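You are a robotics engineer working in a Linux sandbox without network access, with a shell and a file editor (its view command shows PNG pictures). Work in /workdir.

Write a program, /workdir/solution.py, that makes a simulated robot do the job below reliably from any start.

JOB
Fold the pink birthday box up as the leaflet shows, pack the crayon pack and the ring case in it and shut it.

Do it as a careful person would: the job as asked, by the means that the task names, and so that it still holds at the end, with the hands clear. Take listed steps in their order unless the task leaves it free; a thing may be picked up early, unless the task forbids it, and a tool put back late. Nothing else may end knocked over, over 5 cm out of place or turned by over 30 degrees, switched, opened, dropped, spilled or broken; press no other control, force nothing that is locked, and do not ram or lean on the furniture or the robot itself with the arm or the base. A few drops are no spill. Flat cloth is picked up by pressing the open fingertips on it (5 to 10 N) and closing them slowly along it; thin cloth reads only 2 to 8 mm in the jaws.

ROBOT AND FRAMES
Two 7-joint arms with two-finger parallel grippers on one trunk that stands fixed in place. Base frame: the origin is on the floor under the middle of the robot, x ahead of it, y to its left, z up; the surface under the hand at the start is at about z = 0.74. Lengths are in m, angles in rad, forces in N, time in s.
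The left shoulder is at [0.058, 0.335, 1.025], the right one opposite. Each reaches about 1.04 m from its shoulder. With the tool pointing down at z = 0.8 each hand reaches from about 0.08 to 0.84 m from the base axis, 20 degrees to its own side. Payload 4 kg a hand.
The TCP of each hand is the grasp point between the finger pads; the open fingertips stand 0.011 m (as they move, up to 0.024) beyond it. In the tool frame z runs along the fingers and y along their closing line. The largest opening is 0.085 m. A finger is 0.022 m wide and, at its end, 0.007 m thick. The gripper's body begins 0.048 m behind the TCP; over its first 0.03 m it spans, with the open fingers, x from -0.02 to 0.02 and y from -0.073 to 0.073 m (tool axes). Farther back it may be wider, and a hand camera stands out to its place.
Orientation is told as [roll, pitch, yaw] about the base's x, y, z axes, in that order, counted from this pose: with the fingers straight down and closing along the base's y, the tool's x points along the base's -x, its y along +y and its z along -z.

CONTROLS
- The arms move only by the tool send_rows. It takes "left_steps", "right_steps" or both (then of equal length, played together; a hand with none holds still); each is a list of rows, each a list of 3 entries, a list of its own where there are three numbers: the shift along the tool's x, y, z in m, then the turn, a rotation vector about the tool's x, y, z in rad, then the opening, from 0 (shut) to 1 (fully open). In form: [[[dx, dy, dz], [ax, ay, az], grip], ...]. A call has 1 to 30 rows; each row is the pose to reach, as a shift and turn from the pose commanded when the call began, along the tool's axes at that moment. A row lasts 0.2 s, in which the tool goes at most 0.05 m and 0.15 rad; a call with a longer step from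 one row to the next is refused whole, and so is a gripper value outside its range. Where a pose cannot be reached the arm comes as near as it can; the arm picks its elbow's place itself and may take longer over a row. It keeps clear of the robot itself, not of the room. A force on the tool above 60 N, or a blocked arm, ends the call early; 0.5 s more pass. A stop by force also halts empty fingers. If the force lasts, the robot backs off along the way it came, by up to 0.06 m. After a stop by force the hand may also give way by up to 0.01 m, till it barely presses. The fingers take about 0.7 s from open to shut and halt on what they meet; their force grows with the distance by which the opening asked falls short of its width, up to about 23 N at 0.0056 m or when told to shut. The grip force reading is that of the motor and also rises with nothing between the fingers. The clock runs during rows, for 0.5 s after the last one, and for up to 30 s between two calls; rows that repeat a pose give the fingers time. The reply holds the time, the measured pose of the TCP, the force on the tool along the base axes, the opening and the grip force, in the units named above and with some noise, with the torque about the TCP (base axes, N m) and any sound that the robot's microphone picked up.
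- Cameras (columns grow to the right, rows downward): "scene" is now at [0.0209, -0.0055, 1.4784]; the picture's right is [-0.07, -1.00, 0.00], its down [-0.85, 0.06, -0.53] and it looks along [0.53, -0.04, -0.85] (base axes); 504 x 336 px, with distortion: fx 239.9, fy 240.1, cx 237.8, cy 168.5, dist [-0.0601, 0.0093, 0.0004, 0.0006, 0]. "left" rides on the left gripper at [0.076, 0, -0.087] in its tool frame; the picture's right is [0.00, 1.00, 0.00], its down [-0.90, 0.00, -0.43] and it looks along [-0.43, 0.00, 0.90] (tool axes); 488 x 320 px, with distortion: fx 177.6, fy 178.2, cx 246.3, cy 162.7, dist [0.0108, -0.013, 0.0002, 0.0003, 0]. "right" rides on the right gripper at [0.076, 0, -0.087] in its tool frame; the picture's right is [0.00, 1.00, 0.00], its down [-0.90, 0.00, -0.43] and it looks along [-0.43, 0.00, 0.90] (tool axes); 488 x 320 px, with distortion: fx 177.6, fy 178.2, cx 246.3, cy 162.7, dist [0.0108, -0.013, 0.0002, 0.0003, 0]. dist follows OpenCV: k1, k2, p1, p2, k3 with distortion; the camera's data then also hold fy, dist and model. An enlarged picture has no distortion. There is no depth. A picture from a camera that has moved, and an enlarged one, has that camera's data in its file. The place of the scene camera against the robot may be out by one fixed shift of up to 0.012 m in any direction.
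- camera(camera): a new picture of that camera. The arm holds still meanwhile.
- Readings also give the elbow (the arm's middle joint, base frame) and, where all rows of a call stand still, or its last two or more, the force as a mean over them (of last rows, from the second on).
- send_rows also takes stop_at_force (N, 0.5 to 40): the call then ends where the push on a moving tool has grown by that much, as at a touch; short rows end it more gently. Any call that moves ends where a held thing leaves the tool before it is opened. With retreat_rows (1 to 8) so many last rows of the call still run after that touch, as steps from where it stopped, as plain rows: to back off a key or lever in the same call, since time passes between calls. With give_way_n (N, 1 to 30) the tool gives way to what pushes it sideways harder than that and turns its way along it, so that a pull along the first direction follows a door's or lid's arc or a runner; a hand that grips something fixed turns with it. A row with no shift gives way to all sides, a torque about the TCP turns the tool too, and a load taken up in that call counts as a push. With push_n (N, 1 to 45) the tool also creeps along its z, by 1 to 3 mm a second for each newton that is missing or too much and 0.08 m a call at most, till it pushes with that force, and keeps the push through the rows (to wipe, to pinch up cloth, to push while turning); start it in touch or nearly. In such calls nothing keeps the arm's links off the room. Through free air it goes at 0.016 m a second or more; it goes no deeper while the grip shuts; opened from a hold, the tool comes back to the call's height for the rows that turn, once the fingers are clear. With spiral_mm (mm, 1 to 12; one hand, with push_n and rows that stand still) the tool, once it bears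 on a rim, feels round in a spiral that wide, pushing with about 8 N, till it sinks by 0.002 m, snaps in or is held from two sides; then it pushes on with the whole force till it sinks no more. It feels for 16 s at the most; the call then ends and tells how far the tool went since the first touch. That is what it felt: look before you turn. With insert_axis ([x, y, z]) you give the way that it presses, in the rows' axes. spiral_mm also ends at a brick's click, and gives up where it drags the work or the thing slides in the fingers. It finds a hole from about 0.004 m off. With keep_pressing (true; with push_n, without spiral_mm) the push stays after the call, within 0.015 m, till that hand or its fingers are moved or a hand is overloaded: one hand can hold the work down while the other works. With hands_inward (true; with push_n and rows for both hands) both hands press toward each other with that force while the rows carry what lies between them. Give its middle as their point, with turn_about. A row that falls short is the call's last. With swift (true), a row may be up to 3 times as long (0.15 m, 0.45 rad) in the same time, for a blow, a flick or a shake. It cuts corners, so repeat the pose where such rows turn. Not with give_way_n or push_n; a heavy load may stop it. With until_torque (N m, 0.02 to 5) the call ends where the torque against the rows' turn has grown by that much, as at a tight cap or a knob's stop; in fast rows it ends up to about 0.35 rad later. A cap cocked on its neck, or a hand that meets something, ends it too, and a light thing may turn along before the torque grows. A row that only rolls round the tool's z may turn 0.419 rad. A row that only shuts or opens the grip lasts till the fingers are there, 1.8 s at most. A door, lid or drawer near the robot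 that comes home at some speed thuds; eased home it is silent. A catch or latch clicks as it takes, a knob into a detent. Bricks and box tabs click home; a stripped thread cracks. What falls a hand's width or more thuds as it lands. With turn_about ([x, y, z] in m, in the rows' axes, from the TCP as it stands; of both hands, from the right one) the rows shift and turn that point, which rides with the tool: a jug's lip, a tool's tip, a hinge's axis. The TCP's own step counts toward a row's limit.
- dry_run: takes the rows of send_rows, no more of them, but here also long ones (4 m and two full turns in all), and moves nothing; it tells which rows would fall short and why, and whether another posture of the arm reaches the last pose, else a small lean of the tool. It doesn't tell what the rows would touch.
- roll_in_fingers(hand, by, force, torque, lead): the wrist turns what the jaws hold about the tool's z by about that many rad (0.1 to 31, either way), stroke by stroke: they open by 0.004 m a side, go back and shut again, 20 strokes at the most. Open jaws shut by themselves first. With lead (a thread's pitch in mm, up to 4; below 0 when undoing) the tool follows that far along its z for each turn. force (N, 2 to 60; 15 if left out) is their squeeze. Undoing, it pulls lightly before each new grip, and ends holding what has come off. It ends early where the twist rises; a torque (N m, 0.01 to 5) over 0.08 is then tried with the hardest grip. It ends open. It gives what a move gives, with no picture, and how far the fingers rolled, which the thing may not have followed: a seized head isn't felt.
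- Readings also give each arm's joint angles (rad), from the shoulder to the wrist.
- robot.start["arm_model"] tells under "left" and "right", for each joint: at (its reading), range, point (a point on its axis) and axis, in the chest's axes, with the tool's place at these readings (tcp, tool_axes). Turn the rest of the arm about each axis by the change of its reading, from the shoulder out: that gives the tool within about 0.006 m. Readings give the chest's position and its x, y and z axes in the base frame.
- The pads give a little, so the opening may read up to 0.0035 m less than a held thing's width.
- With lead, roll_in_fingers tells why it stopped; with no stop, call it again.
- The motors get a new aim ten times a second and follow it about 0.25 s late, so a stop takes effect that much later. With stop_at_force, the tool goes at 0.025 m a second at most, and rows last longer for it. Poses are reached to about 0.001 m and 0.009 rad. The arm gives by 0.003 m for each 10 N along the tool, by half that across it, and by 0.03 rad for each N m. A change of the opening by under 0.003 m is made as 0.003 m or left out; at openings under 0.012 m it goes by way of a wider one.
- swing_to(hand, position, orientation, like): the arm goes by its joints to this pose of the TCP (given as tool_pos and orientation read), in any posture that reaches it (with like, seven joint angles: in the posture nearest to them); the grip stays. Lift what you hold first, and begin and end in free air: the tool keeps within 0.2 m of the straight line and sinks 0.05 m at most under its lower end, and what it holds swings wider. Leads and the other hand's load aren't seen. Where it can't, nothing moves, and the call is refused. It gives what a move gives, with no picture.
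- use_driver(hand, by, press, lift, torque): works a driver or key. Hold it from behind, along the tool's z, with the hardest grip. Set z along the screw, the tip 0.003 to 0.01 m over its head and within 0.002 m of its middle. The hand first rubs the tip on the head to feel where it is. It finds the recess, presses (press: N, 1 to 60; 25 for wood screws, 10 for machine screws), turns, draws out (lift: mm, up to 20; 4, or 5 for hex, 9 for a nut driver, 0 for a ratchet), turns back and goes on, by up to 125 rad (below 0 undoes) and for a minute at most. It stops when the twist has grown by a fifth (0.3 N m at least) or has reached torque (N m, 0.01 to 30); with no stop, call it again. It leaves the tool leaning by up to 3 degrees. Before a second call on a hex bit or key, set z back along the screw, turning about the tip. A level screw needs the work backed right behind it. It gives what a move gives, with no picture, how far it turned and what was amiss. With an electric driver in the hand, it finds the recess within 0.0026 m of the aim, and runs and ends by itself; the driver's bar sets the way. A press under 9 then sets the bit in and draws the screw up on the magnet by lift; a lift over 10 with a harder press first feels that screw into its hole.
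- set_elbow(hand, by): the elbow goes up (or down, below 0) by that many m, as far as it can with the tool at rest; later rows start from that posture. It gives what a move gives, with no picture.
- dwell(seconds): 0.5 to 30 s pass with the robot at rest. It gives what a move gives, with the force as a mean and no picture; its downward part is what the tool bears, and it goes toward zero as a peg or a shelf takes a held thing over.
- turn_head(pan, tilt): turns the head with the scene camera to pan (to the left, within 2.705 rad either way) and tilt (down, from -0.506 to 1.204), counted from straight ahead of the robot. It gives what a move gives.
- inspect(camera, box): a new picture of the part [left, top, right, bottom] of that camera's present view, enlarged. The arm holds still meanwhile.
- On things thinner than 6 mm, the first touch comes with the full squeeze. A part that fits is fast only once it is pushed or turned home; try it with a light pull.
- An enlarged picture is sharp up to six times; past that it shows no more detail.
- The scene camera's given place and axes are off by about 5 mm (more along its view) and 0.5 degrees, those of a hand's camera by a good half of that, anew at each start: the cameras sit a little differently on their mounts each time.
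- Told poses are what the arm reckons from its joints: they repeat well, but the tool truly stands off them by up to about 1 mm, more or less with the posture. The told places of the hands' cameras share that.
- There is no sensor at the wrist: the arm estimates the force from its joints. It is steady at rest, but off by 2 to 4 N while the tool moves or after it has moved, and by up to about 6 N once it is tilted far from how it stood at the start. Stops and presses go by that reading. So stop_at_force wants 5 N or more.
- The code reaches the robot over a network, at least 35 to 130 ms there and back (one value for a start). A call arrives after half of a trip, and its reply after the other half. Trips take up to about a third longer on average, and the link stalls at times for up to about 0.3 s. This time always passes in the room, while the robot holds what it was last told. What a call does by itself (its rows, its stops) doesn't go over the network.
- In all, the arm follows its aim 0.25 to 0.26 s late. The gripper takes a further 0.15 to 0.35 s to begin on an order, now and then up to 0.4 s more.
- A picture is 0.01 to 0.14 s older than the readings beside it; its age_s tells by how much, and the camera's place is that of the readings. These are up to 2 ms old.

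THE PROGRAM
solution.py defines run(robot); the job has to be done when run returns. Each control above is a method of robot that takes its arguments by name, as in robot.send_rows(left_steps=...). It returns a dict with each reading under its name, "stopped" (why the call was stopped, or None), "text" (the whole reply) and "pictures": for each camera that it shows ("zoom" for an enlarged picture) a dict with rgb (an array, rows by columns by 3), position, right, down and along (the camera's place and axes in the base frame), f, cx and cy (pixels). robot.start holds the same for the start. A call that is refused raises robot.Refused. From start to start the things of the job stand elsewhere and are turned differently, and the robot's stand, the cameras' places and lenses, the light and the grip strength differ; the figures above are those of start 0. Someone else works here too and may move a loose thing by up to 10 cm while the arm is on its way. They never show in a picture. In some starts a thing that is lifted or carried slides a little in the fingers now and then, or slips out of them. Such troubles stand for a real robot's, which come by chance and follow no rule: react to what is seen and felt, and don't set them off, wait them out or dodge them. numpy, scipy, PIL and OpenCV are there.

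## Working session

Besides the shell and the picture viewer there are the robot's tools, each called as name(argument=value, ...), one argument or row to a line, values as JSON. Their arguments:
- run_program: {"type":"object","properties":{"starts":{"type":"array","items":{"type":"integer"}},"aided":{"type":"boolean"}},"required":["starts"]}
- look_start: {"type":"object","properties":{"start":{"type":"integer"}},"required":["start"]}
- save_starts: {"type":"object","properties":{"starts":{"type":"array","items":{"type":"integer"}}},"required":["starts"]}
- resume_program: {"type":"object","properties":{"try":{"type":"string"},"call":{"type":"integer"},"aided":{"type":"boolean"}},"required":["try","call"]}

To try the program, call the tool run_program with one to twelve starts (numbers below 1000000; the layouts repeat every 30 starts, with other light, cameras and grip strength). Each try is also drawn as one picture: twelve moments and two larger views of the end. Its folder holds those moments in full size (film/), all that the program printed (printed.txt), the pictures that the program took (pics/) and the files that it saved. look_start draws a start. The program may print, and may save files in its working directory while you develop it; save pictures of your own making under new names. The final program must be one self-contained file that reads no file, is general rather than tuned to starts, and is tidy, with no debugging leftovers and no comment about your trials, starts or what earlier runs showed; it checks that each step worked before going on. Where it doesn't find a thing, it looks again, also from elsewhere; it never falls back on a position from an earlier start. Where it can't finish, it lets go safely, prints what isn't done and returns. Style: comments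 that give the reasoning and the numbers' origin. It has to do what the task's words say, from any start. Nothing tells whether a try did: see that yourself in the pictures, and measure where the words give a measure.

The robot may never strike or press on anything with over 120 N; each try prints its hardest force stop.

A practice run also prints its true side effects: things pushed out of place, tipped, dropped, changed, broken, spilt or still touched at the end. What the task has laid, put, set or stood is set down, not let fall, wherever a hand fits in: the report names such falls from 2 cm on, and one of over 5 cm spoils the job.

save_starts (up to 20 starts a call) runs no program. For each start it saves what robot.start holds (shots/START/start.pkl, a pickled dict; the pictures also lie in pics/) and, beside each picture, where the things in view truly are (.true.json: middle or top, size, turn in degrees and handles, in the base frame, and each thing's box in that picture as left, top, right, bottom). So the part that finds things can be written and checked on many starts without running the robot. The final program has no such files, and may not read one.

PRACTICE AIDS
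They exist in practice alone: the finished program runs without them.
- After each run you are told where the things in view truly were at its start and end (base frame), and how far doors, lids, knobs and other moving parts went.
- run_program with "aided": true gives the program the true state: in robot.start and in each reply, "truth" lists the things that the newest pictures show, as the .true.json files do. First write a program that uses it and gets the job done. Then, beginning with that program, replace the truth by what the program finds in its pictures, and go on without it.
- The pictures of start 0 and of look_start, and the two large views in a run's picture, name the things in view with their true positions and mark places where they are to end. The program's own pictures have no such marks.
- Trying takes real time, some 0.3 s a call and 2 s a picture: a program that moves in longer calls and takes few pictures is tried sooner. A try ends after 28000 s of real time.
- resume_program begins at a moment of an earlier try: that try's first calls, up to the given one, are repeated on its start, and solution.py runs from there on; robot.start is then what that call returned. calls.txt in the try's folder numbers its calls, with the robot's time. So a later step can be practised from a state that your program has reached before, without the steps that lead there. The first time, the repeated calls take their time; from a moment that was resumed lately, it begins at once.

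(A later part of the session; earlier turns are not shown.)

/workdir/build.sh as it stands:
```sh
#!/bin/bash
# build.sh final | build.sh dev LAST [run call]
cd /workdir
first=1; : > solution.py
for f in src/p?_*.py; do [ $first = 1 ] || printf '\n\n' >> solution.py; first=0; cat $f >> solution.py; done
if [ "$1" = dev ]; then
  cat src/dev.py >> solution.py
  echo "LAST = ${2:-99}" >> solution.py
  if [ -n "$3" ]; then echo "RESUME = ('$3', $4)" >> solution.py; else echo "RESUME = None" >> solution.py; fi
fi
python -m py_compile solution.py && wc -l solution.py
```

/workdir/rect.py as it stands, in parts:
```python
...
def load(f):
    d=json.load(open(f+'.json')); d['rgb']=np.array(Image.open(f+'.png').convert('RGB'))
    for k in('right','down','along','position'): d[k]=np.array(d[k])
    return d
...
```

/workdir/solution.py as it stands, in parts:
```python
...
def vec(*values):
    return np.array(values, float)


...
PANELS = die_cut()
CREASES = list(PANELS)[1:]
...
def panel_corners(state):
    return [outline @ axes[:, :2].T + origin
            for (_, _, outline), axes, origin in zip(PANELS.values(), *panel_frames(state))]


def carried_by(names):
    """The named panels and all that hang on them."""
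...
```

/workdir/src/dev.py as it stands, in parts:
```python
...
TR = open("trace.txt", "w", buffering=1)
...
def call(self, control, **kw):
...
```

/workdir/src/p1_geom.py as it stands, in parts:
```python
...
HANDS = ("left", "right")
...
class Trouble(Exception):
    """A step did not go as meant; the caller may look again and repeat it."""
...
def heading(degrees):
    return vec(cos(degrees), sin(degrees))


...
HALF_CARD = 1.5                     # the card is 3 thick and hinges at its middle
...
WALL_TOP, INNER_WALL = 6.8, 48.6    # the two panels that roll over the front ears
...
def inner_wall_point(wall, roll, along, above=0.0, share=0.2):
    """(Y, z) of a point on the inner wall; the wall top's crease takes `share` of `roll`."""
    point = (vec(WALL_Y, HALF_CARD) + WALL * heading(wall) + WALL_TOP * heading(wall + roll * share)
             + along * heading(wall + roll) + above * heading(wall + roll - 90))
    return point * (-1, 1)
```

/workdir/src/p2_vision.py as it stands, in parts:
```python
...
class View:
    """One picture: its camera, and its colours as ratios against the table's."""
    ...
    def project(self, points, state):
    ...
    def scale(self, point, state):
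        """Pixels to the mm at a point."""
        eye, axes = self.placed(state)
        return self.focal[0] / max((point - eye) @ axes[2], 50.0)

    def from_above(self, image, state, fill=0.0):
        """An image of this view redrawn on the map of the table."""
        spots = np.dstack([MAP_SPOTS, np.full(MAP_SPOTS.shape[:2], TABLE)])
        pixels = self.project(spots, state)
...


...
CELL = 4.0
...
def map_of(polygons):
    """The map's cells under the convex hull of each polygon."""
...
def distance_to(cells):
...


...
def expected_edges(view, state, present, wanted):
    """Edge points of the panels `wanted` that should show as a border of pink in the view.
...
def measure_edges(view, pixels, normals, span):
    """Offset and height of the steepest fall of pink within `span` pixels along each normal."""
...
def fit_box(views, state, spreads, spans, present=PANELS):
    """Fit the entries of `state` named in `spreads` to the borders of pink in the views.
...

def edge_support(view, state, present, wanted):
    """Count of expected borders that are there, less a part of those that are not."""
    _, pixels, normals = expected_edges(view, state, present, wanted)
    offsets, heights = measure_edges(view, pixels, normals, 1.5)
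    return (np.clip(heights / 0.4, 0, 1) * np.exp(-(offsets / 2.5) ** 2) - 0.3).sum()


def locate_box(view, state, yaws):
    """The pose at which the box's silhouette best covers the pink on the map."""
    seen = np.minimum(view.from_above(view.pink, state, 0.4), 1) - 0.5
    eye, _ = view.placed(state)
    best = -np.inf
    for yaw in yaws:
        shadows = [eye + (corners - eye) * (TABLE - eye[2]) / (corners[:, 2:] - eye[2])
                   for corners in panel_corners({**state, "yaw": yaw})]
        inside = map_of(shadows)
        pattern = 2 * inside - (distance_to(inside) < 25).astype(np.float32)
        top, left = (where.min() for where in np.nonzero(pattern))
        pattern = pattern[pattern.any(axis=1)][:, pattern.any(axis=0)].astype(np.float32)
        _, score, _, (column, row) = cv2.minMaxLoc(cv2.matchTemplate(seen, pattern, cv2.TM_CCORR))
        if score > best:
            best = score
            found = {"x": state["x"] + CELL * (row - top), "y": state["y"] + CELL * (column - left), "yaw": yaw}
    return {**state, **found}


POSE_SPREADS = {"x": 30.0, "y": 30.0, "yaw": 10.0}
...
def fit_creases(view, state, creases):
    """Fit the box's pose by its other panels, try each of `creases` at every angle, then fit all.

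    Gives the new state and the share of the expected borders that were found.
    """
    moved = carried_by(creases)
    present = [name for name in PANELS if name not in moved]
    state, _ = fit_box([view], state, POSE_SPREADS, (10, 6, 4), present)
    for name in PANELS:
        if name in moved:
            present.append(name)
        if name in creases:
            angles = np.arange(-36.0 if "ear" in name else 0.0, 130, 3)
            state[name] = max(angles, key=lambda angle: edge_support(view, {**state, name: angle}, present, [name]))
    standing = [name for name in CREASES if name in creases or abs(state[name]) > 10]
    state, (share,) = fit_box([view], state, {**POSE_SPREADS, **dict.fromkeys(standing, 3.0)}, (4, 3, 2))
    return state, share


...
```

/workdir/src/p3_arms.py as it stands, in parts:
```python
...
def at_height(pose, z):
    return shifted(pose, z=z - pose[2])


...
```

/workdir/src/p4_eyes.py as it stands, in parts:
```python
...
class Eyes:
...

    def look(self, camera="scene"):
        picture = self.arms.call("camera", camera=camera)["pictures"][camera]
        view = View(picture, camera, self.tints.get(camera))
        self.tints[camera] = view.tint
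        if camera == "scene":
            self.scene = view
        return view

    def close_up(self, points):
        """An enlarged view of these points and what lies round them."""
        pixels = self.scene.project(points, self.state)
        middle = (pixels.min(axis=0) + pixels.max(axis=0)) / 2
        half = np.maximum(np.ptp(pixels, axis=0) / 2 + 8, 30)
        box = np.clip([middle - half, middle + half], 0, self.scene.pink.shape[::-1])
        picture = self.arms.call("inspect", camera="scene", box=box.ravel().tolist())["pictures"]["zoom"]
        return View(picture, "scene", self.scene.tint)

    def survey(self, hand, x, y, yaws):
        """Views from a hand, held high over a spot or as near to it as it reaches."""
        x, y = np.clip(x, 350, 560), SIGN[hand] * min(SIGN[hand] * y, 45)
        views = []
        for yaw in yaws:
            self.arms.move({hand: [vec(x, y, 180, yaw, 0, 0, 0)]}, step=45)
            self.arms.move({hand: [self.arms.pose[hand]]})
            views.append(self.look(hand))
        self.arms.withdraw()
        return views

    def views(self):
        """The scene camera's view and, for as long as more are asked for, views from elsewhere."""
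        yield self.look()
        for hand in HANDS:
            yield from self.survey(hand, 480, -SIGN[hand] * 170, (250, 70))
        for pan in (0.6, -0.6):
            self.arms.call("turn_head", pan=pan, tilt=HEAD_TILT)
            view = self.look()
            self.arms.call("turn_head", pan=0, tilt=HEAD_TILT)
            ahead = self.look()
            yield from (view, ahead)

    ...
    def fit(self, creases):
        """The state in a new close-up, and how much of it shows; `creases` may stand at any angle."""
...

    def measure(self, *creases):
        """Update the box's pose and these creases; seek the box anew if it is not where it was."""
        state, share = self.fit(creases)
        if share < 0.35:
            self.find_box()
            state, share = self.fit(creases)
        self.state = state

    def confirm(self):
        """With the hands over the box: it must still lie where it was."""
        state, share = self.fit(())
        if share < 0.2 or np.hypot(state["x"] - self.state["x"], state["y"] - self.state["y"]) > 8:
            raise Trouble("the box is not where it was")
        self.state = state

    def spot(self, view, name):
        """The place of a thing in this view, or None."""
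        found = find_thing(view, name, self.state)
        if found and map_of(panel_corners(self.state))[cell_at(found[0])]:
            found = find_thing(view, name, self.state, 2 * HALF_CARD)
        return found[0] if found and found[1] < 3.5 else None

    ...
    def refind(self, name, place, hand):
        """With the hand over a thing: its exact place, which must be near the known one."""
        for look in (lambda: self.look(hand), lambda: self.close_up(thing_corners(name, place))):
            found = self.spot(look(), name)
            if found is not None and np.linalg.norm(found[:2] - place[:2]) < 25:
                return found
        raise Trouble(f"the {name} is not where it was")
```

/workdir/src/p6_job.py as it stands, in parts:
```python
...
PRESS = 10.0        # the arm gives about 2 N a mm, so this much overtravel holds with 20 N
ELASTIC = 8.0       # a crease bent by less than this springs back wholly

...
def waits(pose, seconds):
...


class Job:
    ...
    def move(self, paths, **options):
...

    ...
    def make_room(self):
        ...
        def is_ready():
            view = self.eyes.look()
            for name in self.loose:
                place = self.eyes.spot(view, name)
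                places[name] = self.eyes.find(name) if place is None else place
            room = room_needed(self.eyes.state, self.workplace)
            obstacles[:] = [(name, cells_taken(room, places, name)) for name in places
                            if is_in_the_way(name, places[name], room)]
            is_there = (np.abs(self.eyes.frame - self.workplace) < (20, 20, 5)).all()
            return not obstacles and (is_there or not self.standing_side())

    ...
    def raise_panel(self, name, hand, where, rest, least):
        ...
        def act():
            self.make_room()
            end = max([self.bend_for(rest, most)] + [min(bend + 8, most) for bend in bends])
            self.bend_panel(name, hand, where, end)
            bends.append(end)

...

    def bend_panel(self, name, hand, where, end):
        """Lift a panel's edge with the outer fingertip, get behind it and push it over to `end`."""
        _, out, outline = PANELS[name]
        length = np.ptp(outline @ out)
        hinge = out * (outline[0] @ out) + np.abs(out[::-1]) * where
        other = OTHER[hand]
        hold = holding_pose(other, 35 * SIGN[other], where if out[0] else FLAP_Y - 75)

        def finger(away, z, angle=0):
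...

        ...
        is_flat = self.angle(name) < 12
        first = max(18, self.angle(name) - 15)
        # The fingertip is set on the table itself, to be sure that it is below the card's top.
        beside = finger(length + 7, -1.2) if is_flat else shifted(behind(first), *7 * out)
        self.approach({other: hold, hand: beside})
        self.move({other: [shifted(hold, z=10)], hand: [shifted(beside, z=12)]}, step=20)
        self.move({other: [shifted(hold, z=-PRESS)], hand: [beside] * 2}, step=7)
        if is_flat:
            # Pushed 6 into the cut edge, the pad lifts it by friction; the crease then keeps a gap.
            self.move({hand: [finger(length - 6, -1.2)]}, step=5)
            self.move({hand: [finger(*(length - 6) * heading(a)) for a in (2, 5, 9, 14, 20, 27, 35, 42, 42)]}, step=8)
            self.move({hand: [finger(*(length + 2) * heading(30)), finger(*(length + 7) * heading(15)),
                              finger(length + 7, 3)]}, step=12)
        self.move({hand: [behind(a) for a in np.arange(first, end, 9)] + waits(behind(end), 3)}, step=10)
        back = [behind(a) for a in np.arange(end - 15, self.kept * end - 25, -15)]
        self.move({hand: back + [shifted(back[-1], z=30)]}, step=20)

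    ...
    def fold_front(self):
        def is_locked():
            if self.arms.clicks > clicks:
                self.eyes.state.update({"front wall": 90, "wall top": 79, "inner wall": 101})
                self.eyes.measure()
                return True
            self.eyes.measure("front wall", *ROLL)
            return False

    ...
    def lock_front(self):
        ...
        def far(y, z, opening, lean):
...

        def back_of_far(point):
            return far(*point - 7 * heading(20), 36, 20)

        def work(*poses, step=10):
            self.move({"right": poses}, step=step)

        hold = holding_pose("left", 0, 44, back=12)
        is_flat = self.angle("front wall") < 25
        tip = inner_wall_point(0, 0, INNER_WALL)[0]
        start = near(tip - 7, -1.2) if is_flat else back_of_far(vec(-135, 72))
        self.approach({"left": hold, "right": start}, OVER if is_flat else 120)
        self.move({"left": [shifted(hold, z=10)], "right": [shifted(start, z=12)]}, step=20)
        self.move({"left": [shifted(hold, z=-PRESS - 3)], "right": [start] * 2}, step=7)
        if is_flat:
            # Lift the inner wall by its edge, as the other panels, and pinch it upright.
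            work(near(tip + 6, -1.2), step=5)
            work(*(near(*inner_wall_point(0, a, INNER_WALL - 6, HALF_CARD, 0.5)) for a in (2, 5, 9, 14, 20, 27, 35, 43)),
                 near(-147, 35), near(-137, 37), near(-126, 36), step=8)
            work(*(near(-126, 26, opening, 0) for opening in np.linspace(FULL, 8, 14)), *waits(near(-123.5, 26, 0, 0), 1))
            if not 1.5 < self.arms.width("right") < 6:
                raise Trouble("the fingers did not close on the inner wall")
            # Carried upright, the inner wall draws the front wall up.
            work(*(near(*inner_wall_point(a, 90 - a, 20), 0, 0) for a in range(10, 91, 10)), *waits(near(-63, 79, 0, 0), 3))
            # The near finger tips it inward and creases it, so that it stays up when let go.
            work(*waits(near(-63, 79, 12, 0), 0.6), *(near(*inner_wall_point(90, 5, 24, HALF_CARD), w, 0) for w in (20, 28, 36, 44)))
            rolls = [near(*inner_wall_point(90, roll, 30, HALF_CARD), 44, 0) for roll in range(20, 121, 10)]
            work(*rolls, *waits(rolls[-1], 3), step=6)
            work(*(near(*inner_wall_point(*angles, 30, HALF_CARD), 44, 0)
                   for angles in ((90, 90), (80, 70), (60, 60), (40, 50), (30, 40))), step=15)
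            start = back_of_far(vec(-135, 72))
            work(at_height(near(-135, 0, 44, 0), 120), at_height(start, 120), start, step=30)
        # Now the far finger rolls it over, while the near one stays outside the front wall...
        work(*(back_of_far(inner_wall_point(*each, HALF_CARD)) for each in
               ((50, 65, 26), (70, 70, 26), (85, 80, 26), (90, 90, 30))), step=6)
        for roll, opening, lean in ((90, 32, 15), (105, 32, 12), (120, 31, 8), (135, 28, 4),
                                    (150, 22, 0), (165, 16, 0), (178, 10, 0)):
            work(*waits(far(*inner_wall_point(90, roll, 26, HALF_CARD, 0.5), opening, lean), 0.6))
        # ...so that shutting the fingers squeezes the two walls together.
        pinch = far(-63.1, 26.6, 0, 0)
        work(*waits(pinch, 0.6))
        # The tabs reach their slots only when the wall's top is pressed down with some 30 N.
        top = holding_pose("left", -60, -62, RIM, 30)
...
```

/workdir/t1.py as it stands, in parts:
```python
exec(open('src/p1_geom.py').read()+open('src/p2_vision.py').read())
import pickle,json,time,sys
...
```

```bash
cd /workdir; cat > ed.py <<'E'
def sub(path, old, new):
    s=open(path).read(); assert s.count(old)==1,(path,old[:60],s.count(old)); open(path,'w').write(s.replace(old,new))
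def between(path, a, b, new):
    s=open(path).read(); i=s.index(a); j=s.index(b,i) if b else len(s); open(path,'w').write(s[:i]+new+s[j:])
E
python - <<'E'
from ed import *
between('src/p2_vision.py','def edge_support(','def locate_box','''def support(view, state, present, wanted):
    """How well the panels `wanted` agree with the view.

    Each expected border that is there counts for, each missing one a little against. So does
    the pink that the silhouette covers, with 30 mm2 of it worth half a border point.
    """
    _, pixels, normals = expected_edges(view, state, present, wanted)
    offsets, heights = measure_edges(view, pixels, normals, 1.5)
    silhouette = np.zeros(view.pink.shape, np.uint8)
    for name, corners in zip(PANELS, panel_corners(state)):
        if name in present:
            cv2.fillConvexPoly(silhouette, np.round(16 * view.project(corners, state)).astype(np.int32), 1, shift=4)
    cover = (np.minimum(view.pink[silhouette > 0], 1) - 0.5).sum() / view.scale(corners[0], state) ** 2
    return (np.clip(heights / 0.4, 0, 1) * np.exp(-(offsets / 2.5) ** 2) - 0.3).sum() + cover / 30


''')
between('src/p2_vision.py','    for name in PANELS:\n        if name in moved:','    standing = ','''    scanned = [name for name in PANELS if name in creases]

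    def scan(state, name, present):
        angles = np.arange(-36.0 if "ear" in name else 0.0, 130, 3)
        return max(({**state, name: angle} for angle in angles),
                   key=lambda trial: support(view, trial, present, carried_by([name]) & set(present)))

    # One guess builds the panels up from the floor; the other starts from how they stood before.
    guesses = [state, state]
    for name in PANELS:
        if name in moved:
            present.append(name)
        if name in creases:
            guesses[0] = scan(guesses[0], name, present)
    for name in scanned:
        guesses = [scan(guess, name, PANELS) for guess in guesses]
    state = max(guesses, key=lambda guess: support(view, guess, PANELS, moved)) if moved else state
''')
E
cat > t7.py <<'E'
import sys,pickle,glob,time
from solution import *
np.set_printoptions(precision=1,suppress=True,linewidth=200)
def short(k): return "".join(w[0] for w in k.split())
for f in sorted(sum([glob.glob(a) for a in sys.argv[1:]],[])):
    (v,state,creases),T,n=pickle.load(open(f,'rb'))
    if not creases: continue
    view=View(v['picture'],v['camera'],v['tint']); b=T['box']; tf=vec(b['centre'][0]*1000,b['centre'][1]*1000,b['yaw'])
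    for k in CREASES:
        if k not in creases and k in T and abs(state[k]-T[k]['now'])>15: state[k]=T[k]['now']
    if 'front wall' in creases: state.update(dict.fromkeys(creases,0.))
    t=time.time(); r,sh=fit_creases(view,state,creases)
    print(f[5:],'%.2f'%sh,vec(r['x'],r['y'],r['yaw'])-tf,*['%s %.0f/%.0f'%(short(k),r[k],T[k]['now']) for k in CREASES if k in T and (k in creases or abs(r[k]-T[k]['now'])>5)],'%.1fs'%(time.time()-t))
E
./build.sh final; python t7.py 'runs/044_start21/fit*' 'runs/044_start14/fit_0*' 'runs/044_start14/fit_11*' 2>&1 | cut -c1-150
```

```text
1465 solution.py
044_start14/fit_025.pkl 0.70 [ 0.2 -0.4  0.4] rs 3/-0 rfe -3/-0 rbe 0/-0 2.6s
044_start14/fit_039.pkl 0.81 [-0.4 -0.6  0.4] rs 64/64 rfe -0/0 rbe 0/0 2.5s
044_start14/fit_059.pkl 0.76 [ 1.4 -0.6 -0.2] rs 84/83 rfe -19/-18 rbe -17/-18 2.6s
044_start14/fit_060.pkl 0.79 [ 1.2 -0.6 -0.1] ls 1/0 lfe -1/0 lbe 2/0 2.5s
044_start14/fit_075.pkl 0.85 [ 1.6 -0.5 -0.1] ls 83/83 lfe -14/-13 lbe -13/-13 2.6s
044_start14/fit_076.pkl 0.85 [ 1.4 -0.5 -0.2] ls 83/83 lfe -14/-13 lbe -14/-13 2.6s
044_start14/fit_091.pkl 0.87 [ 1.6 -0.7 -0.1] ls 73/74 lfe 89/86 lbe 85/85 2.6s
044_start14/fit_092.pkl 0.86 [ 1.6 -0.6 -0.1] rs 84/83 rfe -19/-18 rbe -17/-18 2.6s
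044_start14/fit_117.pkl 0.77 [ 1.8 -0.6 -0.4] ls 83/84 rs 85/84 2.0s
044_start14/fit_118.pkl 0.82 [ 2.  -0.4 -0.5] fw -1/0 wt -1/0 iw -1/-0 rs 77/84 2.9s
044_start21/fit_025.pkl 0.65 [0.4 1.3 0. ] ls 1/-0 lfe -3/-0 lbe 2/0 2.7s
044_start21/fit_050.pkl 0.79 [-0.4  1.4  0. ] ls 64/64 lfe -0/-0 lbe 0/0 2.8s
044_start21/fit_070.pkl 0.79 [ 0.4  1.  -0.1] ls 82/82 lfe -12/-11 lbe -11/-11 2.6s
044_start21/fit_071.pkl 0.78 [ 0.6  1.2 -0.1] rs -2/0 rfe -14/0 rbe 6/0 2.7s
044_start21/fit_086.pkl 0.83 [ 0.9  1.  -0.1] rs 85/84 rfe -20/-18 rbe -18/-18 2.7s
044_start21/fit_087.pkl 0.83 [ 0.8  1.1 -0.2] ls 82/82 lfe -12/-11 lbe -11/-11 2.7s
044_start21/fit_102.pkl 0.80 [ 0.3  1.3 -0.2] ls 73/73 lfe 87/86 lbe 86/86 2.7s
044_start21/fit_103.pkl 0.80 [ 0.4  1.4 -0.2] rs 85/84 rfe -20/-18 rbe -18/-18 2.7s
044_start21/fit_118.pkl 0.82 [0.5 1.4 0.4] rs 76/75 rfe 87/86 rbe 86/86 3.2s
044_start21/fit_119.pkl 0.81 [0.4 1.3 0.4] ls 73/73 rs 76/75 1.9s
044_start21/fit_128.pkl 0.77 [0.3 1.5 0.3] ls 82/83 rs 87/85 2.2s
044_start21/fit_129.pkl 0.79 [0.5 1.6 0.3] fw -0/0 wt -1/0 iw -1/-0 rs 78/85 3.0s
044_start21/fit_136.pkl 0.79 [0.8 1.5 0.3] fw 0/0 wt -1/0 iw -1/-0 rs 78/85 3.0s
044_start21/fit_143.pkl 0.79 [0.8 1.3 0.3] fw 0/0 wt -1/0 iw -1/-0 rs 78/85 3.0s
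044_start21/fit_150.pkl 0.79 [0.7 1.5 0.3] fw -0/0 wt -1/0 iw -1/-0 rs 78/85 3.0s
044_start21/fit_157.pkl 0.80 [0.8 1.5 0.3] fw -0/0 wt -1/0 iw -1/-0 rs 78/85 3.1s
```

```bash
cd /workdir; python - <<'E'
from ed import *
sub('src/p2_vision.py','''    standing = [name for name in CREASES if name in creases or abs(state[name]) > 10]
    state, (share,) = fit_box([view], state, {**POSE_SPREADS, **dict.fromkeys(standing, 3.0)}, (4, 3, 2))''',
'''    state, (share,) = fit_box([view], state, {**POSE_SPREADS, **dict.fromkeys(scanned, 3.0)}, (4, 3, 2))''')
between('src/p4_eyes.py','    def confirm(self):','    def spot(','''    def confirm(self):
        """With the hands over the box: they can only hide pink, so new pink shows that it was moved."""
        before, now = self.scene, self.view("scene")
        is_lit = now.logs[..., 0] > np.median(now.logs[..., 0]) - 0.7    # black has no sure colour
        is_new = (now.pink > 0.7) & (cv2.dilate(before.pink, np.ones((3, 3))) < 0.35) & is_lit
        near = distance_to(map_of(panel_corners(self.state))) < 50
        area = now.from_above(is_new.astype(np.float32), self.state)[near].sum() * CELL ** 2
        print("new pink", round(area), file=TR)
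        if area > 300:
            raise Trouble("the box is not where it was")

''')
between('src/p4_eyes.py','    def look(self, camera','    def close_up','''    def view(self, camera):
        picture = self.arms.call("camera", camera=camera)["pictures"][camera]
        view = View(picture, camera, self.tints.get(camera))
        self.tints[camera] = view.tint
        return view

    def look(self):
        """The scene with the hands at rest."""
        self.scene = self.view("scene")
        return self.scene

''')
sub('src/p4_eyes.py','views.append(self.look(hand))','views.append(self.view(hand))')
sub('src/p4_eyes.py','lambda: self.look(hand)','lambda: self.view(hand)')
sub('src/p4_eyes.py','''        state, share = self.fit(creases)
        if share < 0.35:''','''        self.look()
        state, share = self.fit(creases)
        if share < 0.35:''')
sub('src/p6_job.py','''            view = self.eyes.look()
            for name in self.loose:
                place = self.eyes.spot(view, name)''','''            for name in self.loose:
                place = self.eyes.spot(self.eyes.scene, name)''')
sub('src/p6_job.py','''            # Pushed 6 into the cut edge, the pad lifts it by friction; the crease then keeps a gap.
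            self.move({hand: [finger(length - 6, -1.2)]}, step=5)
            self.move({hand: [finger(*(length - 6) * heading(a)) for a in (2, 5, 9, 14, 20, 27, 35, 42, 42)]}, step=8)
''','''            # Pushed against the cut edge, the pad lifts it by friction; the crease then keeps a gap.
            # The card creeps away under the push, so the lift follows at once.
            self.move({hand: [finger(length - bite, -1.2)] * 2
                       + [finger(*(length - bite) * heading(a)) for a in LIFT + [42]]}, step=8)
''')
sub('src/p6_job.py','def bend_panel(self, name, hand, where, end):','def bend_panel(self, name, hand, where, end, bite):')
sub('src/p6_job.py','self.bend_panel(name, hand, where, end)','self.bend_panel(name, hand, where, end, BITE + len(bends))')
sub('src/p6_job.py','''ELASTIC = 8.0 ''','''BITE = 9.0          # overtravel against a cut edge: some 10 N, twice what the crease resists with
LIFT = [3, 8, 14, 20, 27, 35, 42]   # angles by which a flat panel is lifted, gently at first
ELASTIC = 8.0 ''')
sub('src/p6_job.py','''            work(near(tip + 6, -1.2), step=5)
            work(*(near(*inner_wall_point(0, a, INNER_WALL - 6, HALF_CARD, 0.5)) for a in (2, 5, 9, 14, 20, 27, 35, 43)),
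''','''            work(*waits(near(tip + BITE, -1.2), 0.4),
                 *(near(*inner_wall_point(0, a, INNER_WALL - BITE, HALF_CARD, 0.5)) for a in LIFT),
''')
sub('src/p6_job.py','''        def back_of_far(point):
            return far(*point - 7 * heading(20), 36, 20)
''','''        def back_of_far(wall, roll, along, lean):
            return far(*inner_wall_point(wall, roll, along, HALF_CARD) - 7 * heading(lean), 36, lean)
''')
sub('src/p6_job.py','''        start = near(tip - 7, -1.2) if is_flat else back_of_far(vec(-135, 72))''','''        outside = far(-137, 70, 36, 0)
        start = near(tip - 7, -1.2) if is_flat else outside''')
sub('src/p6_job.py','''            start = back_of_far(vec(-135, 72))
            work(at_height(near(-135, 0, 44, 0), 120), at_height(start, 120), start, step=30)''',
'''            work(near(-135, 120, 44, 0), at_height(outside, 120), outside, step=30)''')
sub('src/p6_job.py','''        work(*(back_of_far(inner_wall_point(*each, HALF_CARD)) for each in
               ((50, 65, 26), (70, 70, 26), (85, 80, 26), (90, 90, 30))), step=6)''',
'''        work(*(back_of_far(*each) for each in ((50, 65, 26, 4), (70, 70, 26, 12), (85, 80, 26, 20), (90, 90, 30, 20))), step=6)''')
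sub('src/p6_job.py','''self.eyes.state.update({"front wall": 90, "wall top": 79, "inner wall": 101})
                self.eyes.measure()''','''self.eyes.state.update({"front wall": 90, "wall top": 79, "inner wall": 101})
                self.eyes.measure(*(f"{hand} side" for hand in HANDS))''')
E
./build.sh dev 13
```

```text
1562 solution.py
```

run_program(
  starts=[21,2],
  aided=true,
)

```text
start 21: the program ran to its end; ended at 589 s after 308 calls; force stops 0; side effects: none; picture: runs/046_start21/film.png
truly, at the start (base frame, m): pink birthday box middle [0.436, 0.011, 0.741], turned -81.0 degrees; crayon pack middle [0.588, -0.187, 0.748], turned 174.0 degrees; pink birthday box inside top [0.438, 0.012, 0.743], turned -81.0 degrees; ring case middle [0.516, 0.233, 0.753], turned -3.0 degrees; pink birthday box right side middle [0.453, -0.094, 0.741], turned to -0.0 degrees (shut 90.0, open 0.0); pink birthday box right front ear middle [0.362, -0.109, 0.741], turned to -0.0 degrees (shut 90.0, open 0.0); pink birthday box left side middle [0.42, 0.117, 0.741], turned to -0.0 degrees (shut 90.0, open 0.0); pink birthday box right back ear middle [0.544, -0.08, 0.741], turned to 0.0 degrees (shut 90.0, open 0.0); pink birthday box left back ear middle [0.51, 0.132, 0.741], turned to 0.0 degrees (shut 90.0, open 0.0); pink birthday box left front ear middle [0.328, 0.103, 0.741], turned to -0.0 degrees (shut 90.0, open 0.0); pink birthday box front wall middle [0.345, -0.003, 0.741], turned to -0.0 degrees (shut 90.0, open 0.0); pink birthday box wall top middle [0.317, -0.008, 0.741], turned to -0.0 degrees (shut 90.0, open 0.0); pink birthday box back wall middle [0.528, 0.026, 0.741], turned to -0.0 degrees (shut 90.0, open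 0.0); pink birthday box inner wall middle [0.289, -0.012, 0.741], turned to -0.0 degrees (shut 90.0, open 0.0); pink birthday box right lid wing middle [0.632, -0.055, 0.741], turned to 0.0 degrees (shut 90.0, open 0.0); pink birthday box left lid wing middle [0.601, 0.135, 0.741], turned to 0.0 degrees (shut 90.0, open 0.0)
truly, at the end (base frame, m): pink birthday box middle [0.436, -0.009, 0.741], turned -128.0 degrees; crayon pack middle [0.424, -0.03, 0.751], turned 142.0 degrees; pink birthday box inside top [0.437, -0.01, 0.743], turned -128.0 degrees; ring case middle [0.463, 0.019, 0.756], turned 52.0 degrees; pink birthday box right back ear middle [0.453, -0.09, 0.767], turned to 89.8 degrees (shut 90.0, open 0.0); pink birthday box right lid wing middle [0.392, -0.073, 0.772], turned to 90.6 degrees (shut 90.0, open 0.0); pink birthday box right side middle [0.386, -0.074, 0.767], turned to 89.5 degrees (shut 90.0, open 0.0); pink birthday box left side middle [0.486, 0.055, 0.767], turned to 89.5 degrees (shut 90.0, open 0.0); pink birthday box wall top middle [0.386, 0.03, 0.793], turned to 79.0 degrees (shut 90.0, open 0.0); pink birthday box back wall middle [0.489, -0.051, 0.767], turned to 87.7 degrees (shut 90.0, open 0.0); pink birthday box left lid wing middle [0.485, 0.047, 0.772], turned to 95.3 degrees (shut 90.0, open 0.0); pink birthday box front wall middle [0.383, 0.032, 0.767], turned to 89.6 degrees (shut 90.0, open 0.0); pink birthday box inner wall middle [0.389, 0.027, 0.769], turned to 100.1 degrees (shut 90.0, open 0.0); pink birthday box lid flap middle [0.392, 0.024, 0.768], turned to 85.9 degrees (shut 90.0, open 0.0); pink birthday box lid middle [0.441, -0.014, 0.791], turned to 93.9 degrees (shut 90.0, open 0.0); screen frame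 middle [0.7, 0.545, 0.748], turned -10.0 degrees
truly, parts that move: pink birthday box right side turns from 90 (shut) to 0 (open) degrees: -0 at the start, -0 to 150.8 on the way, 89.5 at the end; pink birthday box right front ear turns from 90 (shut) to 0 (open) degrees: -0 at the start, -43.9 to 149.7 on the way, 89.6 at the end; pink birthday box left side turns from 90 (shut) to 0 (open) degrees: -0 at the start, -0 to 147 on the way, 89.5 at the end; pink birthday box right back ear turns from 90 (shut) to 0 (open) degrees: 0 at the start, -43.9 to 148.5 on the way, 89.8 at the end; pink birthday box left back ear turns from 90 (shut) to 0 (open) degrees: 0 at the start, -28 to 147.9 on the way, 89.8 at the end; pink birthday box left front ear turns from 90 (shut) to 0 (open) degrees: -0 at the start, -28 to 149.1 on the way, 89.6 at the end; pink birthday box front wall turns from 90 (shut) to 0 (open) degrees: -0 at the start, -0 to 90.5 on the way, 89.6 at the end; pink birthday box wall top turns from 90 (shut) to 0 (open) degrees: -0 at the start, -0 to 80.7 on the way, 79 at the end
cal [0.5 1.3 0. ]
0 things k0.80 | 24 left side ls=82 lbe=-11 lfe=-11 k0.56 |   ? fit 74 share 0.82 rs=-1 rfe=-1 rbe=14 err [ 0.6  1.6 -0.3] {'rbe': 13}
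  ? fit 76 share 0.82  err [ 0.6  1.6 -0.3] {'rbe': 13}
72 right side rs=84 rfe=-18 rbe=-18  | 89 left ears in ls=73 lbe=86 lfe=86  | 107 right ears in rs=74 rfe=86 rbe=86  | 125 sides upright rs=85 ls=82  | 137 front wall rs=89 rfe=90 ls=89 lfe=90 fw=90 wt=80 iw=99  | 171 left wing lw=98  | 188 right wing rw=98  | 205 lid's flap f=60 k0.57 | 221 crayon pack  | 236 ring case  |   ? fit 279 share 0.23 bw=29 l=47 err [-34.2  27.9   2.3] {'bw': -22, 'rw': 8}
  ? fit 289 share 0.71 bw=25 l=73 err [1.9 1.1 0.6] {'bw': -26, 'l': 27, 'rw': 8}
  ? fit 308 share 0.86 bw=87 l=89 err [1.8 0.8 0.3] {'l': -5, 'f': -23, 'lw': 4, 'rw': 8}
251 lid rbe=90 lbe=90 bw=88 rw=91 lw=95 l=94 f=86  | t=589 308

start 2: the program ran to its end; ended at 535 s after 273 calls; force stops 0; side effects: none; picture: runs/046_start2/film.png
truly, at the start (base frame, m): pink birthday box middle [0.524, -0.005, 0.741], turned -149.0 degrees; crayon pack middle [0.375, -0.144, 0.748], turned -175.0 degrees; pink birthday box inside top [0.525, -0.006, 0.743], turned -149.0 degrees; ring case middle [0.745, 0.146, 0.753], turned -127.0 degrees; pink birthday box left front ear middle [0.569, 0.13, 0.741], turned to -0.0 degrees (shut 90.0, open 0.0); pink birthday box inner wall middle [0.448, 0.124, 0.741], turned to -0.0 degrees (shut 90.0, open 0.0); pink birthday box wall top middle [0.462, 0.099, 0.741], turned to -0.0 degrees (shut 90.0, open 0.0); pink birthday box front wall middle [0.477, 0.075, 0.741], turned to -0.0 degrees (shut 90.0, open 0.0); pink birthday box right lid wing middle [0.535, -0.21, 0.741], turned to 0.0 degrees (shut 90.0, open 0.0); pink birthday box right back ear middle [0.479, -0.138, 0.741], turned to 0.0 degrees (shut 90.0, open 0.0); pink birthday box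 left side middle [0.616, 0.05, 0.741], turned to -0.0 degrees (shut 90.0, open 0.0); pink birthday box lid middle [0.616, -0.159, 0.741], turned to -0.0 degrees (shut 90.0, open 0.0); pink birthday box back wall middle [0.572, -0.084, 0.741], turned to -0.0 degrees (shut 90.0, open 0.0); pink birthday box lid flap middle [0.658, -0.229, 0.741], turned to 0.0 degrees (shut 90.0, open 0.0); pink birthday box right side middle [0.432, -0.06, 0.741], turned to -0.0 degrees (shut 90.0, open 0.0); pink birthday box right front ear middle [0.385, 0.02, 0.741], turned to -0.0 degrees (shut 90.0, open 0.0)
truly, at the end (base frame, m): pink birthday box middle [0.385, 0.001, 0.741], turned -120.0 degrees; crayon pack middle [0.555, -0.327, 0.748], turned -174.0 degrees; pink birthday box inside top [0.386, 0.0, 0.743], turned -120.0 degrees; ring case middle [0.745, 0.146, 0.753], turned -127.0 degrees; pink birthday box right lid wing middle [0.495, -0.173, 0.742], turned to 0.0 degrees (shut 90.0, open 0.0); pink birthday box right back ear middle [0.414, -0.08, 0.77], turned to 84.7 degrees (shut 90.0, open 0.0); pink birthday box left front ear middle [0.356, 0.081, 0.77], turned to 86.8 degrees (shut 90.0, open 0.0); pink birthday box left side middle [0.427, 0.074, 0.767], turned to 83.7 degrees (shut 90.0, open 0.0); pink birthday box right side middle [0.343, -0.072, 0.767], turned to 84.0 degrees (shut 90.0, open 0.0); pink birthday box lid middle [0.54, -0.088, 0.742], turned to -0.1 degrees (shut 90.0, open 0.0); pink birthday box wall top middle [0.301, 0.049, 0.785], turned to 56.6 degrees (shut 90.0, open 0.0); pink birthday box inner wall middle [0.323, 0.036, 0.795], turned to 54.6 degrees (shut 90.0, open 0.0); pink birthday box lid flap middle [0.612, -0.129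, 0.742], turned to 0.4 degrees (shut 90.0, open 0.0); pink birthday box back wall middle [0.465, -0.045, 0.742], turned to 0.0 degrees (shut 90.0, open 0.0); pink birthday box front wall middle [0.313, 0.042, 0.762], turned to 52.3 degrees (shut 90.0, open 0.0); pink birthday box left back ear middle [0.472, 0.016, 0.77], turned to 80.5 degrees (shut 90.0, open 0.0)
truly, parts that move: pink birthday box left front ear turns from 90 (shut) to 0 (open) degrees: -0 at the start, -32.1 to 149.7 on the way, 86.8 at the end; pink birthday box inner wall turns from 90 (shut) to 0 (open) degrees: -0 at the start, -8 to 95.2 on the way, 54.6 at the end; pink birthday box wall top turns from 90 (shut) to 0 (open) degrees: -0 at the start, -0 to 98.7 on the way, 56.6 at the end; pink birthday box front wall turns from 90 (shut) to 0 (open) degrees: -0 at the start, -0 to 91.1 on the way, 52.3 at the end; pink birthday box right lid wing turns from 90 (shut) to 0 (open) degrees: 0 at the start, 0 to 0 on the way, 0 at the end; pink birthday box right back ear turns from 90 (shut) to 0 (open) degrees: 0 at the start, -44.8 to 147.7 on the way, 84.7 at the end; pink birthday box left side turns from 90 (shut) to 0 (open) degrees: -0 at the start, -0 to 148 on the way, 83.7 at the end; pink birthday box lid turns from 90 (shut) to 0 (open) degrees: -0 at the start, -0.2 to 0.1 on the way, -0.1 at the end
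cal [ 0.5 -0.3 -0.2]
0 things k0.80 | 24 right side rbe=-19 rs=83 rfe=-19 k0.55 | 72 left side lfe=-13 ls=83 lbe=-13  | 89 left ears in lfe=87 ls=74 lbe=85  | 107 right ears in rbe=86 rs=74 rfe=87  | 125 sides upright ls=84 rs=84  |   ! 193 {'stopped': 'stopped in row 1 (right hand): the held thing left the tool; the commanded pose is now the measured one'}
  ! 194 {'stopped': 'stopped in row 3 (right hand): the held thing left the tool; the commanded pose is now the measured one'}
  ? fit 204 share 0.11 fw=32 wt=17 iw=-1 err [ 39.2 -16.7  11.3] {'fw': -20, 'wt': -40, 'iw': -53}
  ? fit 271 share 0.27 fw=28 wt=104 iw=2 err [ 19.1 -10.3   0.8] {'fw': -24, 'wt': 48, 'iw': -52, 'lbe': 4}
FAILED 137 raising and locking the front wall GiveUp('it did not take')
t=531 273
```

```bash
cd /workdir; grep "new pink" runs/046_start*/trace.txt | awk '{print $3}' | tr '\n' ' '; echo; sed -n '/== 12/,$p' runs/046_start21/trace.txt | cut -c1-170; sed -n '/== 6/,/== 7/p' runs/046_start21/trace.txt | cut -c1-150
```

```text
0 0 0 0 0 0 0 0 0 0 0 0 0 0 0 0 0 0 0 0 0 0 0 0 0 
== 12 shutting the lid
252 0 camera 
253 0 inspect 
    fit share 0.89 bw=-0 l=1 err [1.5 0.5 0.2] 
254 0 camera 
255 0 inspect 
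    fit share 0.91  err [1.6 0.5 0.2] 
256 458  l [-70. -65. 110.] F[-1. -0.  2.] w0.0 r [ 77. 192. 109.] F[-1. -1.  1.] w36.0 
257 0 camera 
new pink 0
258 459  l [-70. -65.  71.] F[-1. -0.  1.] w0.0 r [ 77. 193.  56.] F[ 0. -1.  0.] w35.6 
259 461  l [-70. -64.  57.] F[-1. -2. 18.] w0.0 r [ 77. 192.  22.] F[-0. -1.  1.] w35.6 
260 463  l [-70. -64.  57.] F[-1. -2. 18.] w0.0 r [ 77. 193.  23.] F[-0. -3.  0.] w2.6 rw=90 
261 470  l [-70. -64.  57.] F[-2. -2. 19.] w0.0 r [ 78. 107. 123.] F[1. 6. 2.] w2.6 bw=58 l=5 
262 471  l [-70. -64.  57.] F[-2. -2. 19.] w0.0 r [ 78. 107. 123.] F[1. 6. 2.] w2.6 
263 475  l [-70. -63.  57.] F[-2. -1. 18.] w0.0 r [ 77. 132. 130.] F[-1.  2.  1.] w36.0 bw=23 l=-0 
264 478  l [-70. -63.  57.] F[-2. -1. 18.] w0.0 r [  0. 255.  36.] F[-0. -1.  1.] w0.0 
265 485  l [-70. -63.  57.] F[-2. -1. 18.] w0.0 r [-37. 114. 108.] F[ 0. -1. -0.] w0.0 lbe=88 bw=68 l=7 
266 488  l [-70. -63.  57.] F[-2. -2. 20.] w0.0 r [-51.  51.  69.] F[-0.  1.  4.] w0.0 rbe=90 lbe=90 bw=90 l=54 
267 490  l [-70. -63.  57.] F[-2. -1. 18.] w0.0 r [-51.  60.  61.] F[ 0. -2.  4.] w0.0 l=51 
268 492  l [-70. -63.  57.] F[-2. -1. 18.] w0.0 r [-52.  60.  56.] F[ 3. -3. 16.] w0.0 l=62 
269 496  l [ -30. -110.   76.] F[ 1. -2.  1.] w0.0 r [-52.  60.  56.] F[ 1. -2. 16.] w0.0 
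270 500  l [-30. -67.  60.] F[-0. -2. -0.] w0.0 r [-53.  61.  56.] F[ 0. -1. 16.] w0.0 f=101 
271 504  l [-30. -68.  58.] F[-0. -4.  1.] w0.0 r [-53.  61.  54.] F[ 1.  4. 19.] w0.0 l=77 f=98 
272 506  l [-30. -91. 111.] F[-1. -0. -0.] w0.0 r [-54.  60.  54.] F[ 1.  2. 19.] w0.0 
273 509  l [-30. -36.  84.] F[-0. -2.  2.] w0.0 r [-50.  84.  84.] F[-1. -2. -0.] w0.0 b@[ 429.   -3.  741. -127.    0.] cp@[417. -24. 751. 143.   0.] rc@[455.  26. 756. 
274 514  l [-30. -35.  56.] F[-1. -3.  4.] w0.0 b@[ 435.   -9.  741. -128.    0.] cp@[423. -30. 751. 141.   0.] rc@[462.  19. 756.  52.   0.] l=80 f=68 
275 516  l [-30. -35.  79.] F[ 0. -0.  2.] w0.0 l=70 
276 517  l [-30. -35. 110.] F[-0. -1. -0.] w0.0 r [-51.  85. 111.] F[ 1. -0.  1.] w0.0 bw=72 l=56 f=60 
277 520  l [-294. -191.  150.] F[ 2. -1.  0.] w0.0 r [335. 199. 150.] F[-1. -1.  1.] w0.0 rbe=86 bw=51 l=46 
278 0 camera 
279 0 inspect 
    fit share 0.23 bw=29 l=47 err [-34.2  27.9   2.3] {'bw': -22, 'rw': 8}
280 0 camera 
281 526  l [-167.  -18.  180.] F[-0. -1.  0.] w0.0 lbe=86 
282 527  l [-166.  -18.  180.] F[-0. -2.  0.] w0.0 
283 0 camera 
284 532  l [-167.  -18.  180.] F[-0. -0.  1.] w0.0 
285 533  l [-167.  -18.  180.] F[-0.  0.  1.] w0.0 
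286 0 camera 
287 534  l [-167.  -18.  180.] F[-0.  0.  1.] w0.0 r [334. 199. 150.] F[-1. -0. -1.] w0.0 
288 538  l [-294. -191.  150.] F[-0. -0.  1.] w0.0 r [334. 199. 150.] F[-0. -1. -0.] w0.0 
289 0 inspect 
    fit share 0.71 bw=25 l=73 err [1.9 1.1 0.6] {'bw': -26, 'l': 27, 'rw': 8}
290 544  l [-70. -65. 110.] F[-2. -1.  1.] w0.0 r [ -1. 258. 110.] F[ 0. -2.  0.] w0.0 
291 0 camera 
new pink 0
292 545  l [-70. -66.  71.] F[-1.  0.  2.] w0.0 r [ -0. 258.  63.] F[ 0. -1.  1.] w0.0 
293 547  l [-70. -65.  57.] F[-1. -4. 16.] w0.0 r [ -0. 257.  28.] F[ 1. -1.  2.] w0.0 
294 554  l [-70. -65.  57.] F[-1. -3. 15.] w0.0 r [-37. 113. 108.] F[-0.  0.  2.] w0.0 
295 557  l [-70. -65.  57.] F[-1. -3. 15.] w0.0 r [-51.  50.  68.] F[-1. -1.  2.] w0.0 rbe=89 lbe=89 bw=84 lw=96 l=68 
296 559  l [-70. -64.  57.] F[-1. -3. 15.] w0.0 r [-50.  60.  60.] F[-0. -4.  2.] w0.0 
297 560  l [-70. -64.  57.] F[-1. -3. 15.] w0.0 r [-51.  62.  58.] F[ 4. -3. 20.] w0.0 
298 565  l [ -30. -110.   76.] F[ 0. -2.  0.] w0.0 r [-52.  62.  58.] F[ 3. -3. 20.] w0.0 
299 569  l [-30. -67.  60.] F[-1. -3.  1.] w0.0 r [-53.  62.  58.] F[ 1. -2. 19.] w0.0 f=93 
300 573  l [-30. -68.  58.] F[ 2. -1.  1.] w0.0 r [-54.  60.  55.] F[ 1. -2. 22.] w0.0 b@[ 437.   -8.  741. -127.    0.] cp@[425. -29. 751. 142.   0.] rc@[464.  20. 756. 
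301 575  l [-30. -90. 110.] F[-0. -1. -0.] w0.0 r [-54.  60.  55.] F[ 0. -2. 22.] w0.0 
302 578  l [-31. -35.  83.] F[ 0. -0.  2.] w0.0 r [-50.  85.  84.] F[ 1. -2. -0.] w0.0 
303 584  l [-31. -34.  54.] F[ 1. -1.  2.] w0.0 l=94 f=86 
304 586  l [-31. -35.  78.] F[-0. -1.  1.] w0.0 
305 587  l [-31. -35. 111.] F[ 1. -0.  0.] w0.0 r [-50.  84. 110.] F[-0. -2.  0.] w0.0 
306 589  l [-278. -258.  150.] F[ 0. -1. -0.] w0.0 r [310. 190. 150.] F[-1.  1.  1.] w0.0 
307 0 camera 
308 0 inspect 
    fit share 0.86 bw=87 l=89 err [1.8 0.8 0.3] {'l': -5, 'f': -23, 'lw': 4, 'rw': 8}
== 6 raising and locking the front wall
138 0 camera 
139 0 inspect 
    fit share 0.81 fw=0 wt=-1 iw=-1 err [ 0.5  1.5 -0.2] 
140 0 camera 
141 0 inspect 
    fit share 0.81  err [ 0.4  1.5 -0.2] 
    thing scene crayon pack (array([ 330., -207.,  178.,    0.]), np.float64(0.9)) err [2.3 2.5 2.2]
    thing scene ring case (array([520., 235., 176.,   0.]), np.float64(1.8)) err [ 3.6  1.8 -0.9]
142 269  l [ 0. 44. 70.] F[-1.  0.  1.] w0.0 r [   5. -136.   57.] F[-2. -1.  1.] w85.1 
143 0 camera 
new pink 0
144 270  l [ 1. 44. 18.] F[-1. -0.  2.] w0.0 r [   6. -138.   13.] F[-1.  1.  1.] w85.1 
145 272  l [ 1. 44.  6.] F[-2. -6. 23.] w0.0 r [   5. -138.    3.] F[-0.  1.  4.] w85.1 
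146 276  l [ 1. 48.  6.] F[-1. -1. 21.] w0.0 r [  6. -86.  38.] F[ 0. -2.  2.] w85.1 b@[ 405.   10.  741. -119.    0.] fw=3 wt=20 iw=59 
147 280  l [ 1. 47.  6.] F[-1. -2. 21.] w0.0 r [   5. -121.   39.] F[-1.  4.  2.] w3.3 fw=8 iw=62 
148 287  l [ 1. 47.  7.] F[-1. -2. 22.] w0.0 r [  5. -65.  78.] F[-2. -4. -2.] w3.3 b@[ 405.   10.  744. -119.    2.] rfe=89 lfe=89 fw=86 wt=3 bw=2 iw
149 288  l [ 1. 47.  7.] F[-0. -2. 22.] w0.0 r [  5. -64.  78.] F[-3. -3. -3.] w3.3 
150 290  l [ 1. 47.  6.] F[-1. -2. 22.] w0.0 r [  5. -44.  82.] F[ 1. -2.  2.] w44.9 b@[ 405.   10.  741. -119.    0.] fw=76 wt=11 iw=24 
151 296  l [ 1. 47.  6.] F[-1. -2. 22.] w0.0 r [  5. -14.  47.] F[-1.  2.  5.] w44.9 fw=88 wt=24 iw=94 
152 299  l [ 1. 47.  6.] F[-1. -2. 22.] w0.0 r [   6. -106.   58.] F[-1.  1.  1.] w44.6 rfe=86 lfe=86 fw=48 wt=10 iw=51 
153 301  l [ 1. 47.  6.] F[-1. -2. 22.] w0.0 r [   6. -155.   71.] F[-1. -1.  1.] w36.3 
154 306  l [ 1. 47.  6.] F[-1. -2. 22.] w0.0 r [  5. -58.  53.] F[-3. -0.  4.] w37.0 rfe=90 lfe=90 fw=90 wt=16 iw=75 
155 307  l [ 1. 47.  6.] F[-1. -2. 22.] w0.0 r [  6. -52.  55.] F[-1. -1.  3.] w31.7 
156 308  l [ 1. 47.  6.] F[-1. -2. 21.] w0.0 r [  5. -51.  49.] F[0. 0. 3.] w31.7 wt=18 iw=87 
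157 309  l [ 1. 47.  6.] F[-1. -2. 21.] w0.0 r [  5. -52.  44.] F[0. 1. 4.] w32.0 wt=20 iw=96 
158 310  l [ 1. 47.  6.] F[-1. -2. 21.] w0.0 r [  5. -53.  42.] F[ 1.  1. 12.] w28.4 iw=104 
159 311  l [ 1. 47.  6.] F[-1. -2. 22.] w0.0 r [  5. -53.  40.] F[ 3.  3. 15.] w24.8 wt=24 iw=110 
160 313  l [ 1. 47.  6.] F[-1. -2. 22.] w0.0 r [  5. -55.  38.] F[ 3.  4. 17.] w21.1 ls=85 iw=116 
161 314  l [ 1. 47.  6.] F[-1. -2. 22.] w0.0 r [  5. -56.  36.] F[ 4.  7. 17.] w19.1 wt=30 iw=119 
162 316  l [ 1. 47.  6.] F[-1. -2. 22.] w0.0 r [  5. -58.  31.] F[ 1.  6. 10.] w12.5 rs=87 ls=87 wt=45 iw=124 
163 320  l [-60. -62.  69.] F[-2.  0.  3.] w0.0 r [  4. -62.  30.] F[-1.  0.  7.] w9.2 b@[ 403.   11.  742. -119.    1.] wt=58 bw=-1 iw=121 
164 321  l [-60. -61.  62.] F[-3. -4. 30.] w0.0 r [  4. -62.  30.] F[-1.  1.  7.] w9.2 
165 323  l [-60. -60.  60.] F[-1. -3. 25.] w0.0 r [  4. -62.  28.] F[-3.  2.  3.] w9.6 wt=74 iw=106 
166 324  l [-60. -60.  59.] F[-2. -2. 24.] w0.0 r [  5. -63.  27.] F[-3.  1.  0.] w9.9 rs=89 ls=89 wt=81 iw=99 {'heard': 'click, click'}
167 326  l [-59. -62.  79.] F[-1. -1.  1.] w0.0 r [  6. -63.  25.] F[-1. -1.  0.] w39.9 b@[ 401.   12.  742. -120.    0.] 
168 327  l [-60. -62. 110.] F[ 0. -0.  1.] w0.0 r [  6. -63. 110.] F[-1. -0. -0.] w39.9 
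169 332  l [-310. -176.  150.] F[-1. -1. -0.] w0.0 r [335. 184. 152.] F[-0. -0. -0.] w0.0 
170 0 camera 
171 0 inspect 
    fit share 0.95 ls=90 rs=89 err [2.  0.7 0. ] 
== 7 raising the left wing
```

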